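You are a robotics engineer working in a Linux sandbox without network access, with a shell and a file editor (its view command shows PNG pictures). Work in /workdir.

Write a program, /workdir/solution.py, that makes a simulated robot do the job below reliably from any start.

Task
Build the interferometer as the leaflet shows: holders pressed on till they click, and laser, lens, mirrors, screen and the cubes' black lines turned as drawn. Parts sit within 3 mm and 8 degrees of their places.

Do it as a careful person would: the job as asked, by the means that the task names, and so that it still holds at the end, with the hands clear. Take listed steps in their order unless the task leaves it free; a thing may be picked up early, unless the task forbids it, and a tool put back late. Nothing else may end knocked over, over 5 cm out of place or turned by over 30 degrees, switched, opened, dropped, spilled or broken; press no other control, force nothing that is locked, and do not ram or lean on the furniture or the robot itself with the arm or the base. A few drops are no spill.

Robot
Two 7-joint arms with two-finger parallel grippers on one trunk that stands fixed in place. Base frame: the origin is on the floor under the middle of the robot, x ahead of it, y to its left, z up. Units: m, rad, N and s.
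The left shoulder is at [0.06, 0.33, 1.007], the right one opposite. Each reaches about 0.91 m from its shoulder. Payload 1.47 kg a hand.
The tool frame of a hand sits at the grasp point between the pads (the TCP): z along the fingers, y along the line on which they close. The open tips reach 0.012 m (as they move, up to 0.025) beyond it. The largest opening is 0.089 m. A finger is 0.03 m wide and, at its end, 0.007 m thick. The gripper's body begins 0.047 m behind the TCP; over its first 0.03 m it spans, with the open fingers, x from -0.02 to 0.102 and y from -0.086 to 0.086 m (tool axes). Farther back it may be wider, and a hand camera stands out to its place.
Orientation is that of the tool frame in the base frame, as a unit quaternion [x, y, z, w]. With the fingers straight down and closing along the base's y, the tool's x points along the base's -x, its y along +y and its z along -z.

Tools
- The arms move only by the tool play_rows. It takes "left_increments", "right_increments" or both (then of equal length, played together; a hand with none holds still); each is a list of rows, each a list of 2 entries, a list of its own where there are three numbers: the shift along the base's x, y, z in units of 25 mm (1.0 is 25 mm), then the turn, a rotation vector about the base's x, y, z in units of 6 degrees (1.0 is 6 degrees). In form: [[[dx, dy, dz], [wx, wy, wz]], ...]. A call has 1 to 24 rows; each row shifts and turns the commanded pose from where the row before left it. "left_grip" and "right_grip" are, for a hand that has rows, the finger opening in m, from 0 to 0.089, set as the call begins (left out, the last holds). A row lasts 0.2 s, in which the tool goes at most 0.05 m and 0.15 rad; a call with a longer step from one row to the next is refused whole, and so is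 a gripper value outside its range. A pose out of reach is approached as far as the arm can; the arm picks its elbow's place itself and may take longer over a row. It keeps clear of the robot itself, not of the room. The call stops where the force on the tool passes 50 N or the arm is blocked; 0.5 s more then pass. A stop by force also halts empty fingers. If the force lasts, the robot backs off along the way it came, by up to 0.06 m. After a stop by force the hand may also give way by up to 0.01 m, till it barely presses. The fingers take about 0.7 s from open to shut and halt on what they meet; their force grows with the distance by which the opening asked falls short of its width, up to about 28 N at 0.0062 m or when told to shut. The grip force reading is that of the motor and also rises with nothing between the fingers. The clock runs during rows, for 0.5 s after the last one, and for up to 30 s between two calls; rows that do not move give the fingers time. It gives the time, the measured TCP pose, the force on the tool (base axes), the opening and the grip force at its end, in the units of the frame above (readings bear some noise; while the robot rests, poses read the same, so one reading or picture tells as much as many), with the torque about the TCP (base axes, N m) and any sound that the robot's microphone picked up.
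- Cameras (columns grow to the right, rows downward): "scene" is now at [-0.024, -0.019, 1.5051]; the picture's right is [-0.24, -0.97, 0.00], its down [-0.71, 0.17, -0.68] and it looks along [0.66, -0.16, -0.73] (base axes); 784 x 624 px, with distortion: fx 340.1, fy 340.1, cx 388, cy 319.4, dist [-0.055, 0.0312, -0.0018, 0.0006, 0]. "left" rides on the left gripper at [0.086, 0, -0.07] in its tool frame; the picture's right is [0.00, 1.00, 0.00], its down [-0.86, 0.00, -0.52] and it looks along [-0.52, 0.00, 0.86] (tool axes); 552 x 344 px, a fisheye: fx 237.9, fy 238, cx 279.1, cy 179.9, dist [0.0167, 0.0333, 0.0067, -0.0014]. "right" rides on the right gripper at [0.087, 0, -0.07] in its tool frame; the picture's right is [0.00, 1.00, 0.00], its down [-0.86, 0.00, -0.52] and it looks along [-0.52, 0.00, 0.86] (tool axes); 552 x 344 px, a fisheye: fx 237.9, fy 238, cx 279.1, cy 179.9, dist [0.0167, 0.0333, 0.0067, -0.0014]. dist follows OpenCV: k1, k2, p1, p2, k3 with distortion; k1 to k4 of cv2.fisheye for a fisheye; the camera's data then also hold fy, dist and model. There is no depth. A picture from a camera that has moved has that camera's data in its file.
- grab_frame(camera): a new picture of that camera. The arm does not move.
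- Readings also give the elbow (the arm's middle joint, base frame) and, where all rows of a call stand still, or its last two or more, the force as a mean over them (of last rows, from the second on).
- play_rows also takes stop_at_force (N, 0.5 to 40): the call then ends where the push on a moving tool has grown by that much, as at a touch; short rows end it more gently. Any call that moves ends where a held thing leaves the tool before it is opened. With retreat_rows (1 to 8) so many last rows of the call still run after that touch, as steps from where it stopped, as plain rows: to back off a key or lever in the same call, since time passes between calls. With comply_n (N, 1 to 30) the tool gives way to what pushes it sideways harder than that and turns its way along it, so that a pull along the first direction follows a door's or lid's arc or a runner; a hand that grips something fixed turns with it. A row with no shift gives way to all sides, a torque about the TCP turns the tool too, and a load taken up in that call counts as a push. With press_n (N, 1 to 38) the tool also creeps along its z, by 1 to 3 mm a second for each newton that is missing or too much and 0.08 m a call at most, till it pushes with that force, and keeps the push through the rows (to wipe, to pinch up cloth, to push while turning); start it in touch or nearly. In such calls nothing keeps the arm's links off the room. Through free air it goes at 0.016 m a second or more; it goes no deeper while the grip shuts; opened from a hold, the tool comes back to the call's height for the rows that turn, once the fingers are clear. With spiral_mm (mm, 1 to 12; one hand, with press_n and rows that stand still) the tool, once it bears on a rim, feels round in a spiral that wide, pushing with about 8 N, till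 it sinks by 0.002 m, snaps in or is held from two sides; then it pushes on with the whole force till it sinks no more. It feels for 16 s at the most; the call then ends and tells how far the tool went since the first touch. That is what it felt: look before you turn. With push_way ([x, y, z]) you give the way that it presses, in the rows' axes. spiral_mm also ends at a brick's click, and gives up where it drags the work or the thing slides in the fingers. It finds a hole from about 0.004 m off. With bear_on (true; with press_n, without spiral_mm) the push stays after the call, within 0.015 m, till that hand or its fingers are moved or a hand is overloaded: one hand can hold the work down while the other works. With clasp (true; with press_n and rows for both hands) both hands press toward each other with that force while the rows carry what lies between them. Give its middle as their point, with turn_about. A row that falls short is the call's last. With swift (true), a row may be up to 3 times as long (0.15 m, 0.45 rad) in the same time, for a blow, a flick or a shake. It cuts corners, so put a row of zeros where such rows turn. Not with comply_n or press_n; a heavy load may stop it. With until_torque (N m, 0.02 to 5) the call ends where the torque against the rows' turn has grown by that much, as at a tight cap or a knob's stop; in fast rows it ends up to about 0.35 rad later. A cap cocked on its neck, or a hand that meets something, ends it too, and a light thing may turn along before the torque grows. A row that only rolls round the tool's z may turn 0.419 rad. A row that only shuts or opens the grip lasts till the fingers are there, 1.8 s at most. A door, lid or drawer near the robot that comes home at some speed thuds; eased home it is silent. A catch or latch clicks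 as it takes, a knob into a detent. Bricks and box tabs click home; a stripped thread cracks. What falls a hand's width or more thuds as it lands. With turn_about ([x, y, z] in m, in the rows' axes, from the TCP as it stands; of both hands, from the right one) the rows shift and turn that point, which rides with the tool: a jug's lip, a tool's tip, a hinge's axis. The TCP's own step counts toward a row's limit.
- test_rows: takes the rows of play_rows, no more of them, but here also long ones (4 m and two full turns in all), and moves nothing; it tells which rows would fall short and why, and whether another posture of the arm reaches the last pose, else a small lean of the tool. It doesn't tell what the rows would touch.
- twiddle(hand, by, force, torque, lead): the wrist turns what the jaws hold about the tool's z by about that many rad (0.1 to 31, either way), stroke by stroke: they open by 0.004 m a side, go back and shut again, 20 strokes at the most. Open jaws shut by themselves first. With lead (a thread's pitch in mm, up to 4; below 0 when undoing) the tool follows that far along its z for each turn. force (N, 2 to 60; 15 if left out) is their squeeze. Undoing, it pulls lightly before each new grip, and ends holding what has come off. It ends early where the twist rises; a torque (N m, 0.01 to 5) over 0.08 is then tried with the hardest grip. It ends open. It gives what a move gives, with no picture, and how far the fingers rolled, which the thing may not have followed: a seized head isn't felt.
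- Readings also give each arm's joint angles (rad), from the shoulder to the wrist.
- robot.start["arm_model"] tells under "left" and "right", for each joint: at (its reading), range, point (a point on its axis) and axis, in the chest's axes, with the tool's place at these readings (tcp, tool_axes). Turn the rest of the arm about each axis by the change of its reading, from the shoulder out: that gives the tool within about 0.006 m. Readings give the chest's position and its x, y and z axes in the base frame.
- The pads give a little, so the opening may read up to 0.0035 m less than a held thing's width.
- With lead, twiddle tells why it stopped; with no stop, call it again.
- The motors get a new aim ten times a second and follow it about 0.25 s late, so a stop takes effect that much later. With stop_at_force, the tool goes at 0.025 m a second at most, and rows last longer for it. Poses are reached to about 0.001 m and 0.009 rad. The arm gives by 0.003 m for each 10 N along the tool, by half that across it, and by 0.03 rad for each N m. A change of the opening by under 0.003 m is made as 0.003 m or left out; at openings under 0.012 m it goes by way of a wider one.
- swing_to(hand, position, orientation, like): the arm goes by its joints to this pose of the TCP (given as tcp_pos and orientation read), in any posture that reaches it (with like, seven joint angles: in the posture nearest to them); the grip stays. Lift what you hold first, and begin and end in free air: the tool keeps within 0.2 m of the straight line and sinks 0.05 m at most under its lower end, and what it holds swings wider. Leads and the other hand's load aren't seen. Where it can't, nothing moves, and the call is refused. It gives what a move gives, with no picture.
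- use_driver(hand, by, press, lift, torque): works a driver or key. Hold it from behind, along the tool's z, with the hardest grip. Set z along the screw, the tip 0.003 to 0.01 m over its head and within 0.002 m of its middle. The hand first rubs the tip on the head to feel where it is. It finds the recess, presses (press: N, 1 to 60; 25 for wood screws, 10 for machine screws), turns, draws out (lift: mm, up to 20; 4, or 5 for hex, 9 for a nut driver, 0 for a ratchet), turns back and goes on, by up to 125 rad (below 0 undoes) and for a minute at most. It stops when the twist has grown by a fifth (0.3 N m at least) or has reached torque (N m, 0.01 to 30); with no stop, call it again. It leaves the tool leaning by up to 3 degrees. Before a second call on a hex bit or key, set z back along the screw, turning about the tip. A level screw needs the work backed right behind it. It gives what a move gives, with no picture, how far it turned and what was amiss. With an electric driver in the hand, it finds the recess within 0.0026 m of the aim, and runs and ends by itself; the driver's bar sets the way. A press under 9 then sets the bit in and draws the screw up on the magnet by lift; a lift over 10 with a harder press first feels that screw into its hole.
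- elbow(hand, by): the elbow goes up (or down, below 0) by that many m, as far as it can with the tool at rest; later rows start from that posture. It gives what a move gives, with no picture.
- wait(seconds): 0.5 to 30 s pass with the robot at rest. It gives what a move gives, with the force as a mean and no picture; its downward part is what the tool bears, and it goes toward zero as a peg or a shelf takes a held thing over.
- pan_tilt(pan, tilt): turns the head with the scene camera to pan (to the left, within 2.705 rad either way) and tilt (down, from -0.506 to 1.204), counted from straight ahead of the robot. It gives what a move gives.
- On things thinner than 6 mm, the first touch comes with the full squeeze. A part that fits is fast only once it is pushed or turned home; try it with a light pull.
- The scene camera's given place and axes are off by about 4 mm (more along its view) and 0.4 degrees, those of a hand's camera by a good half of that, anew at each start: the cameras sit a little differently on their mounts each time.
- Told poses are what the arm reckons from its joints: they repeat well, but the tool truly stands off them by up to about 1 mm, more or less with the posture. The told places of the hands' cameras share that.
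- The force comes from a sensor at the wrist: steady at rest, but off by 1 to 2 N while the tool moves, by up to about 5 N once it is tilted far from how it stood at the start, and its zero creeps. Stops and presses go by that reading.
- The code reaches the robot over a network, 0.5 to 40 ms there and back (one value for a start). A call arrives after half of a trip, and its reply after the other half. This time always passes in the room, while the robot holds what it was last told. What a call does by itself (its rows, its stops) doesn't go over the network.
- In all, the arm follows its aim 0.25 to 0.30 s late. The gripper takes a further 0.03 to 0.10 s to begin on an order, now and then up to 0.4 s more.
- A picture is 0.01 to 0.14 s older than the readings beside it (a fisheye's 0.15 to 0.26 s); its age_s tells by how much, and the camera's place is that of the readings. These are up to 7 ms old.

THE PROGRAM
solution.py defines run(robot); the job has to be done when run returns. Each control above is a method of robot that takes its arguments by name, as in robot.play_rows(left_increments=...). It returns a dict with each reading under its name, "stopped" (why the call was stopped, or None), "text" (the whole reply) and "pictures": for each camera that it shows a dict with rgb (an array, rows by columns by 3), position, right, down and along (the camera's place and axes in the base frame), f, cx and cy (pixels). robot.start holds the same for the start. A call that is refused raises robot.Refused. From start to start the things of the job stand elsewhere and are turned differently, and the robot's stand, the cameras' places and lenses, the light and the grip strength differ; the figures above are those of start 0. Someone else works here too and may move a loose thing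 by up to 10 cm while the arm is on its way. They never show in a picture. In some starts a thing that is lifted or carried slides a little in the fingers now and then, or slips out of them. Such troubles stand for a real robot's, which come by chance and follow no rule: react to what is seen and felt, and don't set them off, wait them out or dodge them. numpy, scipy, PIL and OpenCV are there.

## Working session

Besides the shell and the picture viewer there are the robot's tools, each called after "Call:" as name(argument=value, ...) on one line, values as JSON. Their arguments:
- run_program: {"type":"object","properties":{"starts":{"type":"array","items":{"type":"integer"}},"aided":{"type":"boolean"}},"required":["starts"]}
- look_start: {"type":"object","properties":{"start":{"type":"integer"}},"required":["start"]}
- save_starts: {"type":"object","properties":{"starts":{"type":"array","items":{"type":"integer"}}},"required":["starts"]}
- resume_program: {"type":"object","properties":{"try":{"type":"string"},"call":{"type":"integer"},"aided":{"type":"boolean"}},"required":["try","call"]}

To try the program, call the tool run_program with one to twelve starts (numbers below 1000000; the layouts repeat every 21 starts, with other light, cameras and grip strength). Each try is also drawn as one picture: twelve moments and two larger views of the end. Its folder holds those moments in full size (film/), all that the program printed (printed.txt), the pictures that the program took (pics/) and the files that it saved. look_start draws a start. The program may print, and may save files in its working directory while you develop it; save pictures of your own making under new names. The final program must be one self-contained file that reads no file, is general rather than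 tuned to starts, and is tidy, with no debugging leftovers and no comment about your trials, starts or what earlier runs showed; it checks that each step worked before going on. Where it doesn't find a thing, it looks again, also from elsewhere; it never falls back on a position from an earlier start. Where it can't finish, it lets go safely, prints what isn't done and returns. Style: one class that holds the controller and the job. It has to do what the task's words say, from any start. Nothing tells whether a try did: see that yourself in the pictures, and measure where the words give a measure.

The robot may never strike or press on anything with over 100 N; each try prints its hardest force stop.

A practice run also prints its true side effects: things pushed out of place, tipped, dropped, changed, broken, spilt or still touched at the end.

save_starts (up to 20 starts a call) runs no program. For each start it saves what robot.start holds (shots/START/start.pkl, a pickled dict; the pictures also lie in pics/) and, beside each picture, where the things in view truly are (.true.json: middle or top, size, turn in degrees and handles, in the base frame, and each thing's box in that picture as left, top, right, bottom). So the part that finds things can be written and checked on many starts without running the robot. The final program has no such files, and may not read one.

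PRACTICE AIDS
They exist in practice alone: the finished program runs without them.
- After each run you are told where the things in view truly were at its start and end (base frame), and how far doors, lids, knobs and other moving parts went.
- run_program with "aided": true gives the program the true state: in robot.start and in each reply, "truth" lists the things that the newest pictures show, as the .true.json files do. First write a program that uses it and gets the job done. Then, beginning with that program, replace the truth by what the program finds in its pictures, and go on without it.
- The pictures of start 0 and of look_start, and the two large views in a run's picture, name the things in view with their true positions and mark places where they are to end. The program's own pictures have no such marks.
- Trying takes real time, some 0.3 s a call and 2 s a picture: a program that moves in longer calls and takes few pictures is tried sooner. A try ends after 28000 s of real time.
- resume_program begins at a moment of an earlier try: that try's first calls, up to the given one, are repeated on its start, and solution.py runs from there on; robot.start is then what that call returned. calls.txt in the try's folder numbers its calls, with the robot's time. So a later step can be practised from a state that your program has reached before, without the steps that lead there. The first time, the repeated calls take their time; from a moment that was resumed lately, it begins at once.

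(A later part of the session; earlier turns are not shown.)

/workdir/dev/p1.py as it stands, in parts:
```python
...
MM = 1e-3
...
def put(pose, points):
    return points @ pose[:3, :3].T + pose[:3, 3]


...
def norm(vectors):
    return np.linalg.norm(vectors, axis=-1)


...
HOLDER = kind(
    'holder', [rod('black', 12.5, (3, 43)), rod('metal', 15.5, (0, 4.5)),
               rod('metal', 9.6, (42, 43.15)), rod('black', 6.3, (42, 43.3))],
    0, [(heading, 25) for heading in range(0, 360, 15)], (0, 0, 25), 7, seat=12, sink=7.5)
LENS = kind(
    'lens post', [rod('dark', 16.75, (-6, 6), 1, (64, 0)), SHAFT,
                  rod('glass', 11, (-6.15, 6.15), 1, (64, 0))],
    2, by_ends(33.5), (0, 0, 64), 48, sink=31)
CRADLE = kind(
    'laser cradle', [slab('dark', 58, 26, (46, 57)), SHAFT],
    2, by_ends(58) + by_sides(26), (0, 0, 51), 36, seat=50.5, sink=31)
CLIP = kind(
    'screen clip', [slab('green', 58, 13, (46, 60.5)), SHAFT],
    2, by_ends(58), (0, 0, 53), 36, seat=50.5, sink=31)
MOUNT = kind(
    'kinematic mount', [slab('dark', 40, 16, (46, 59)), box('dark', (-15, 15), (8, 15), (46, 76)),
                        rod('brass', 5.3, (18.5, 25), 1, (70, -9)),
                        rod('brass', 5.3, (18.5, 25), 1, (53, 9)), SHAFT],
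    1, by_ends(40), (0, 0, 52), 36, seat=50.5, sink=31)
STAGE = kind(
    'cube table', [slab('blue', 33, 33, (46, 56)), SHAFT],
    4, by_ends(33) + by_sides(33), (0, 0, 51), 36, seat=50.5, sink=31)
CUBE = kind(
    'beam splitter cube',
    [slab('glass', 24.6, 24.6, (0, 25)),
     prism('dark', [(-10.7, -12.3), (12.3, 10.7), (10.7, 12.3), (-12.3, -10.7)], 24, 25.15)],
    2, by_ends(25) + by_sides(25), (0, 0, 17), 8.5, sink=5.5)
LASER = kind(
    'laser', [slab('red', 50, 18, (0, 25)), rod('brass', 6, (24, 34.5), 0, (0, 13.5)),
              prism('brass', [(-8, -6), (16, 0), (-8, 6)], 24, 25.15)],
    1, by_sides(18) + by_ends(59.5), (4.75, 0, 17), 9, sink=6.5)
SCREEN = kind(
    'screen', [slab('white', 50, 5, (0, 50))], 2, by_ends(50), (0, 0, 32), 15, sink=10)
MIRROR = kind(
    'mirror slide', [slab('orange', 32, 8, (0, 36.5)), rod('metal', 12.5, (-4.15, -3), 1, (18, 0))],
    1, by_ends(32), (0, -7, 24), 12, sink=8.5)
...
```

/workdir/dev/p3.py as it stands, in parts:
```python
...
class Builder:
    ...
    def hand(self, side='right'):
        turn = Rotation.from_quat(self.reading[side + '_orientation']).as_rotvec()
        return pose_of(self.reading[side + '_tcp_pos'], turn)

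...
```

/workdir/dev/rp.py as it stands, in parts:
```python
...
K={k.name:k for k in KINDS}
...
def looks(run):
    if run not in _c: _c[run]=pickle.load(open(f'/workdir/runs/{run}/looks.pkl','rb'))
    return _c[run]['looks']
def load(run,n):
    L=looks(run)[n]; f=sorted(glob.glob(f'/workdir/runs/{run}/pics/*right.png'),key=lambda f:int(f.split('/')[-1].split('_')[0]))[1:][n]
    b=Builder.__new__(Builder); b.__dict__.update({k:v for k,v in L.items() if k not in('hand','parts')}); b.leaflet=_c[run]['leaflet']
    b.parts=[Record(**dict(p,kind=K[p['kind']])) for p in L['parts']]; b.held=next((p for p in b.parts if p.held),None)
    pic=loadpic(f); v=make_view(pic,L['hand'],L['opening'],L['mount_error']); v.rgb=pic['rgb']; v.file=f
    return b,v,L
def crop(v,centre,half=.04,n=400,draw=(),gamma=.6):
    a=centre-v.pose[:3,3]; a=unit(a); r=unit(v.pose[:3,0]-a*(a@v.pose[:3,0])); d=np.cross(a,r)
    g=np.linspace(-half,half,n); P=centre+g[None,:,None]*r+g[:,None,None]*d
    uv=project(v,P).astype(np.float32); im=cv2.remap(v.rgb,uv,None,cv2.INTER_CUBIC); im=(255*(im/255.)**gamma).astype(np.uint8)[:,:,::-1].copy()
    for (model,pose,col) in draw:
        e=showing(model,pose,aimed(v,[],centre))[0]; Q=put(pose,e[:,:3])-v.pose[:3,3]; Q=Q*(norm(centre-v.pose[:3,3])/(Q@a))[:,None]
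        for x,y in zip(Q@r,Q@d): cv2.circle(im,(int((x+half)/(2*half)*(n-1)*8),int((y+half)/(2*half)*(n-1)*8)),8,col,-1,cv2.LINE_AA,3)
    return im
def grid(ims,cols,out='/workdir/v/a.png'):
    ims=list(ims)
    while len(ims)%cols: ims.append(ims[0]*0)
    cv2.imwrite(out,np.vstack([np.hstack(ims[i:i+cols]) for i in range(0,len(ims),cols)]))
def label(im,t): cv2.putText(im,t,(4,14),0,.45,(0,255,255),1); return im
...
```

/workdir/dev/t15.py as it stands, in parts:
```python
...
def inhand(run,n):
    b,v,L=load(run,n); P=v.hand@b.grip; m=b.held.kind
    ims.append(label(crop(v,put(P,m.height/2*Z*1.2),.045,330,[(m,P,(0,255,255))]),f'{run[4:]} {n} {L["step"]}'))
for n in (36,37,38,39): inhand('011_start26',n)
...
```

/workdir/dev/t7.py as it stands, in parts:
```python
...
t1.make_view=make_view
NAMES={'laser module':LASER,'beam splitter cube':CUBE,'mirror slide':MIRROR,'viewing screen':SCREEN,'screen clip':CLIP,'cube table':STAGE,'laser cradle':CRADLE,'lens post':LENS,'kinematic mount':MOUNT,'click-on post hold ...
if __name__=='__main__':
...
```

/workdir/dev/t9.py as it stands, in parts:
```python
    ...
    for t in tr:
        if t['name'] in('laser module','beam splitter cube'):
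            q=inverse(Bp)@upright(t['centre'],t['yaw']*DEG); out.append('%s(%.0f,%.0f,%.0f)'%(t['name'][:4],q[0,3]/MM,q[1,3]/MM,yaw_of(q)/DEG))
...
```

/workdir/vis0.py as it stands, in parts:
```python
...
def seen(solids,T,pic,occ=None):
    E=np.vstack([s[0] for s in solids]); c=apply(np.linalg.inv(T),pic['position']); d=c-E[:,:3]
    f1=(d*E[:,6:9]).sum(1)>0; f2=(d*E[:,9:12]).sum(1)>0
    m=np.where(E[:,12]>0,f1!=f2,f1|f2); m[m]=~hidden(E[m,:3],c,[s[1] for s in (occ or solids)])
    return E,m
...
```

View /workdir/v/a.png

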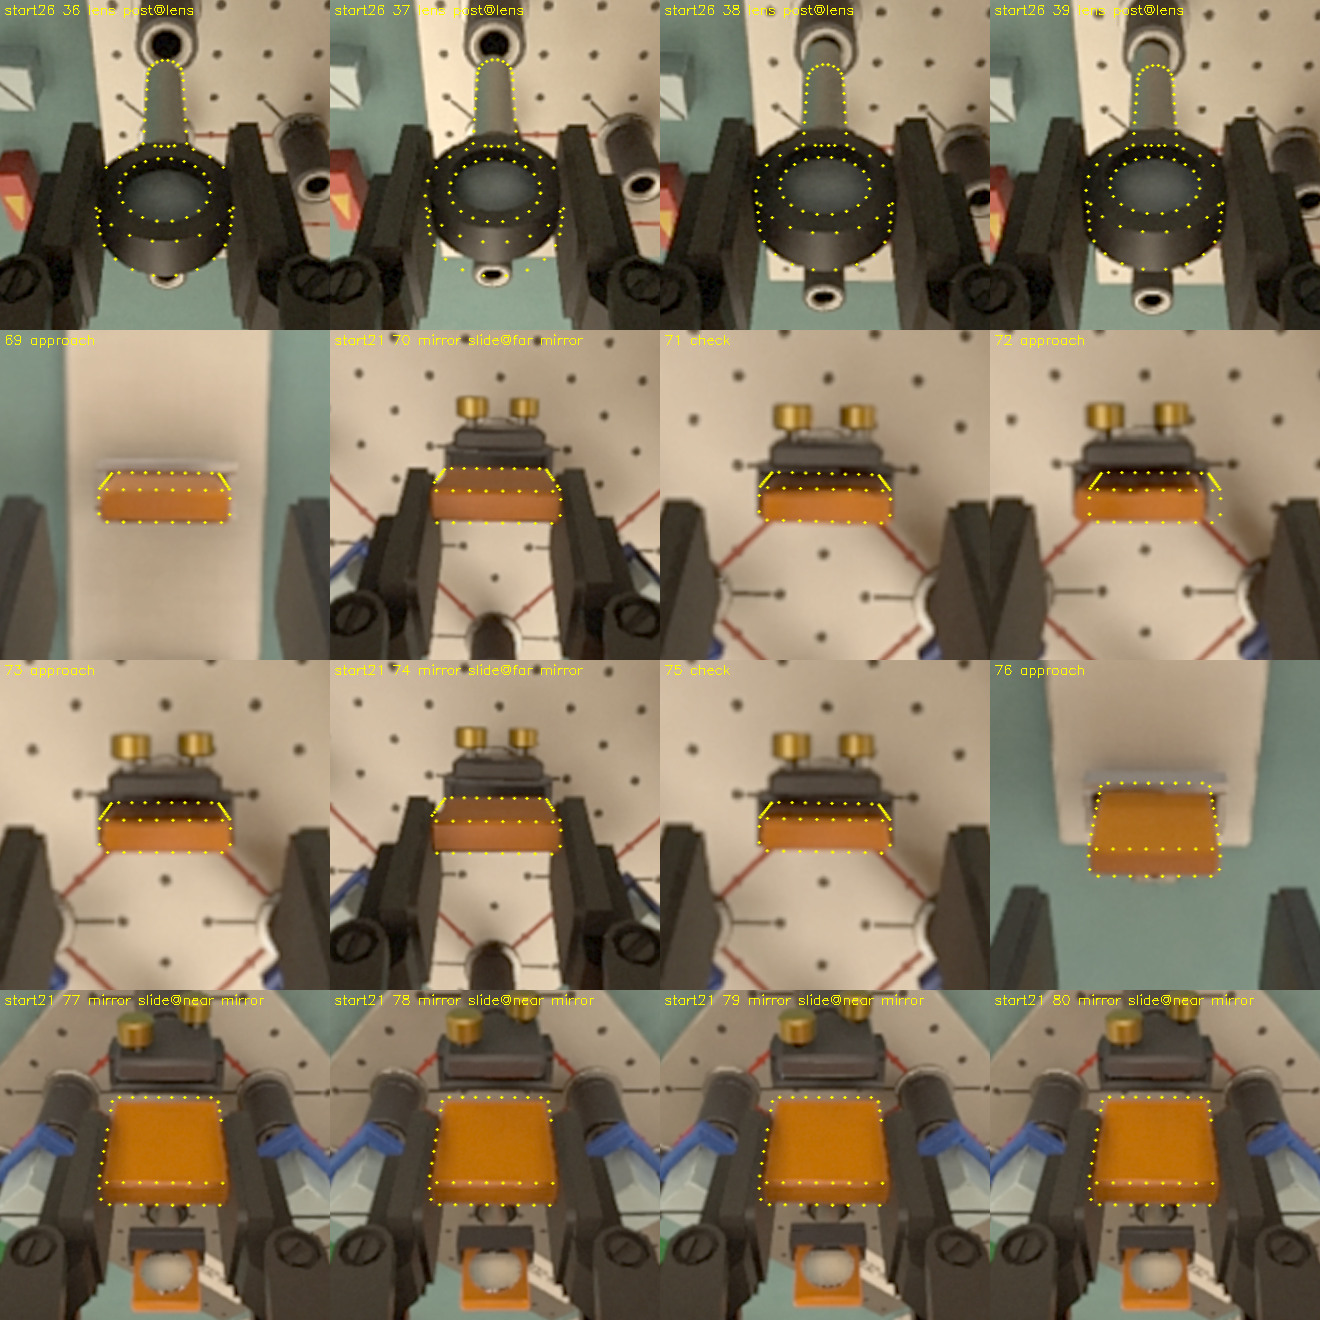

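```bash
cd /workdir/dev && cat > t16.py <<'EOF'
from rp import *
run=sys.argv[1]; names=sys.argv[2].split(','); ims=[]; seen=set()
for n,L in enumerate(looks(run)):
    if L['phase']=='carry' and L['step'] not in seen and any(L['step'].startswith(x) for x in names):
        seen.add(L['step']); b,v,L=load(run,n); P=v.hand@b.grip; m=b.held.kind
        ims.append(label(crop(v,put(P,(m.contact*.7+m.height/2*Z*.3)),.04,440,[(m,P,(0,255,255))],.5),f'{n} {L["step"]}'))
grid(ims,3)
EOF
python3 t16.py 011_start21 "holder@screen,holder@lens,lens,laser cr,screen cl,cube t,kin"
```

```text
(no output)
```

View /workdir/v/a.png

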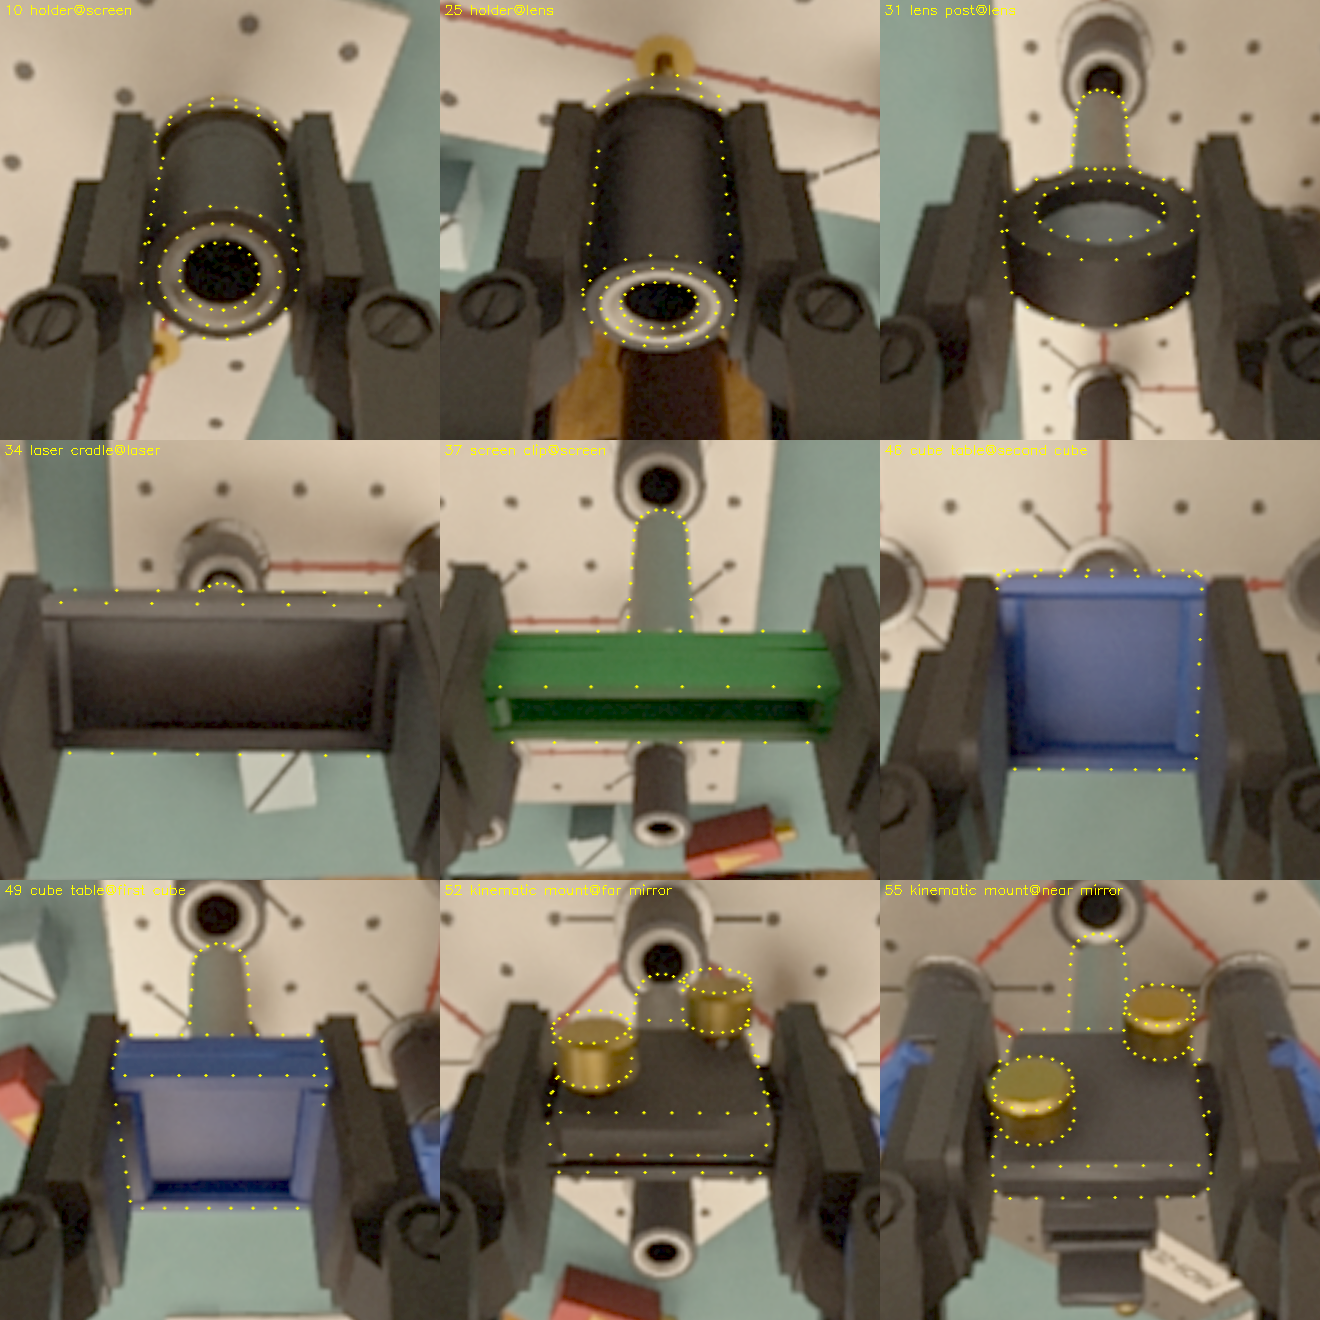

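```bash
cd /workdir/dev && cat > t17.py <<'EOF'
from rp import *
NAMES={'laser module':LASER,'beam splitter cube':CUBE,'mirror slide':MIRROR,'viewing screen':SCREEN,'screen clip':CLIP,'cube table':STAGE,'laser cradle':CRADLE,'lens post':LENS,'kinematic mount':MOUNT,'click-on post holder':HOLDER}
for run in sys.argv[1:]:
  for n,L in enumerate(looks(run)):
    h=[p for p in L['parts'] if p['held']]
    if h and L['truth']:
        m=K[h[0]['kind']]; P=L['hand']@L['grip']; c=put(P,np.array({MOUNT.name:(0,.0085,0),LASER.name:(.005,0,0)}.get(m.name,(0,0,0)))+m.height/2*Z)
        T=L['truth']['things'] if isinstance(L['truth'],dict) else L['truth']
        T=[t for t in T if NAMES.get(t['name']) is m]
        if not T: print(n,L['step'],'none'); continue
        t=min(T,key=lambda t:norm(c-t['centre']))
        d=(t['centre']-c)/MM
        if norm(d)<30: print(n,L['step'],'hand xyz',(d@L['hand'][:3,:3]).round(1),'world',d.round(1), {k:v for k,v in t.items() if k in('size',)})
EOF
python3 t17.py 011_start26 011_start21; python3 -c "
import pickle; L=pickle.load(open('/workdir/runs/011_start26/looks.pkl','rb'))['looks']; print(L[36]['truth'][:3])"
```

```text
24 holder@near mirror hand xyz [0.4 0.4 0.6] world [ 0.3 -0.5 -0.6] {'size': [0.033, 0.031, 0.043]}
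30 holder@lens hand xyz [-0.5  0.4  0.5] world [-0.5 -0.4 -0.5] {'size': [0.033, 0.031, 0.043]}
36 lens post@lens hand xyz [-0.6  0.4  0.5] world [ 0.3 -0.7 -0.6] {'size': [0.033, 0.012, 0.08]}
37 lens post@lens hand xyz [-1.2  0.2  5.6] world [ 0.  -1.  -5.6] {'size': [0.033, 0.012, 0.08]}
38 lens post@lens hand xyz [ 8.4 -0.7 -4.2] world [1.  8.  4.9] {'size': [0.033, 0.012, 0.08]}
39 lens post@lens hand xyz [ 9.  -0.4 -4.2] world [1.4 8.5 5. ] {'size': [0.033, 0.012, 0.08]}
40 lens post@lens hand xyz [ 9.2 -0.4 -4.5] world [1.4 8.6 5.5] {'size': [0.033, 0.012, 0.08]}
41 lens post@lens hand xyz [ 9.2 -0.2 -5.4] world [1.6 8.4 6.4] {'size': [0.033, 0.012, 0.08]}
42 lens post@lens hand xyz [ 9.5  0.2 -5.1] world [2.  8.6 6.2] {'size': [0.033, 0.012, 0.08]}
22 holder@first cube hand xyz [ 0.2 -0.  -0.1] world [0.2 0.1 0.1] {'size': [0.033, 0.031, 0.043]}
28 holder@laser hand xyz [-0.8  0.1  0.3] world [-0.6 -0.5 -0.3] {'size': [0.033, 0.031, 0.043]}
31 lens post@lens hand xyz [ 0.1 -0.5  0.3] world [-0.5  0.2 -0.2] {'size': [0.033, 0.012, 0.08]}
34 laser cradle@laser hand xyz [ 1.2  0.4 -0.2] world [ 1.  -0.5  0.7] {'size': [0.058, 0.026, 0.057]}
37 screen clip@screen hand xyz [ 0.2  0.1 -0.8] world [ 0.1 -0.1  0.8] {'size': [0.058, 0.013, 0.06]}
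38 screen clip@screen hand xyz [ 0.9 -0.1 -0.3] world [0.7 0.1 0.6] {'size': [0.058, 0.013, 0.06]}
39 screen clip@screen hand xyz [ 0.9  0.5 -0.7] world [ 0.8 -0.5  0.8] {'size': [0.058, 0.013, 0.06]}
40 screen clip@screen hand xyz [ 1.1  0.  -0.9] world [ 0.7 -0.   1.2] {'size': [0.058, 0.013, 0.06]}
41 screen clip@screen hand xyz [ 1.5  0.1 -0.3] world [ 1.5 -0.2  0.5] {'size': [0.058, 0.013, 0.06]}
42 screen clip@screen hand xyz [ 1.1 -0.2 -1.7] world [0.5 0.2 2. ] {'size': [0.058, 0.013, 0.06]}
43 screen clip@screen hand xyz [ 1.3 -0.4 -1.3] world [1.3 0.3 1.4] {'size': [0.058, 0.013, 0.06]}
46 cube table@second cube hand xyz [ 0.5  0.2 -0.3] world [0.2 0.3 0.5] {'size': [0.033, 0.033, 0.056]}
49 cube table@first cube hand xyz [ 0.6 -0.7 -0.5] world [-0.7  0.6  0.5] {'size': [0.033, 0.033, 0.056]}
52 kinematic mount@far mirror hand xyz [-0.8  0.1 -0.9] world [-0.7 -0.7  0.7] {'size': [0.04, 0.033, 0.077]}
55 kinematic mount@near mirror hand xyz [ 1.   0.3 -1.5] world [-0.9 -0.4  1.5] {'size': [0.04, 0.033, 0.077]}
58 beam splitter cube@second cube hand xyz [-0.5  0.1 -0.7] world [-0.5 -0.1  0.6] {'size': [0.025, 0.025, 0.025]}
61 beam splitter cube@first cube hand xyz [-0.   0.  -0.1] world [-0.  -0.   0.1] {'size': [0.025, 0.025, 0.025]}
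64 laser@laser hand xyz [1.3 0.5 0.6] world [-1.2  0.6 -0.6] {'size': [0.06, 0.018, 0.025]}
67 screen@screen hand xyz [ 0.2 -0.1 -0.6] world [0.2 0.1 0.6] {'size': [0.05, 0.005, 0.05]}
70 mirror slide@far mirror hand xyz [-0.4  0.4  0.3] world [ 0.1 -0.4 -0.4] {'size': [0.032, 0.008, 0.036]}
74 mirror slide@far mirror hand xyz [-0.4  0.1  0.6] world [ 0.  -0.2 -0.7] {'size': [0.032, 0.008, 0.036]}
77 mirror slide@near mirror hand xyz [-0.1 -0.1 -0.1] world [0.2 0.  0.1] {'size': [0.032, 0.008, 0.036]}
78 mirror slide@near mirror hand xyz [-0.3 -0.  -0.6] world [0.2 0.2 0.6] {'size': [0.032, 0.008, 0.036]}
79 mirror slide@near mirror hand xyz [ 0.6  0.4 -0.2] world [-0.7 -0.1  0.2] {'size': [0.032, 0.008, 0.036]}
80 mirror slide@near mirror hand xyz [ 0.1  0.5 -0.5] world [-0.3  0.3  0.5] {'size': [0.032, 0.008, 0.036]}
81 mirror slide@near mirror hand xyz [ 0.3  0.4 -0.7] world [-0.4  0.1  0.7] {'size': [0.032, 0.008, 0.036]}
82 mirror slide@near mirror hand xyz [-0.2  0.7 -0.4] world [-0.4  0.7  0.4] {'size': [0.032, 0.008, 0.036]}
[{'name': 'breadboard', 'centre': [0.671, -0.311, 0.752], 'size': [0.3, 0.229, 0.025], 'yaw': -103.0, 'tilt': 0, 'foot_top_z': [0.74, 0.765]}, {'name': 'laser cradle', 'centre': [0.717, -0.004, 0.773], 'size': [0.058, 0.026, 0.057], 'yaw': -98.0, 'tilt': 0, 'foot_top_z': [0.745, 0.802]}, {'name': 'lens post', 'centre': [0.604, -0.258, 0.862], 'size': [0.033, 0.012, 0.08], 'yaw': -13.0, 'tilt': 1, 'foot_top_z': [0.821, 0.902]}]
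```

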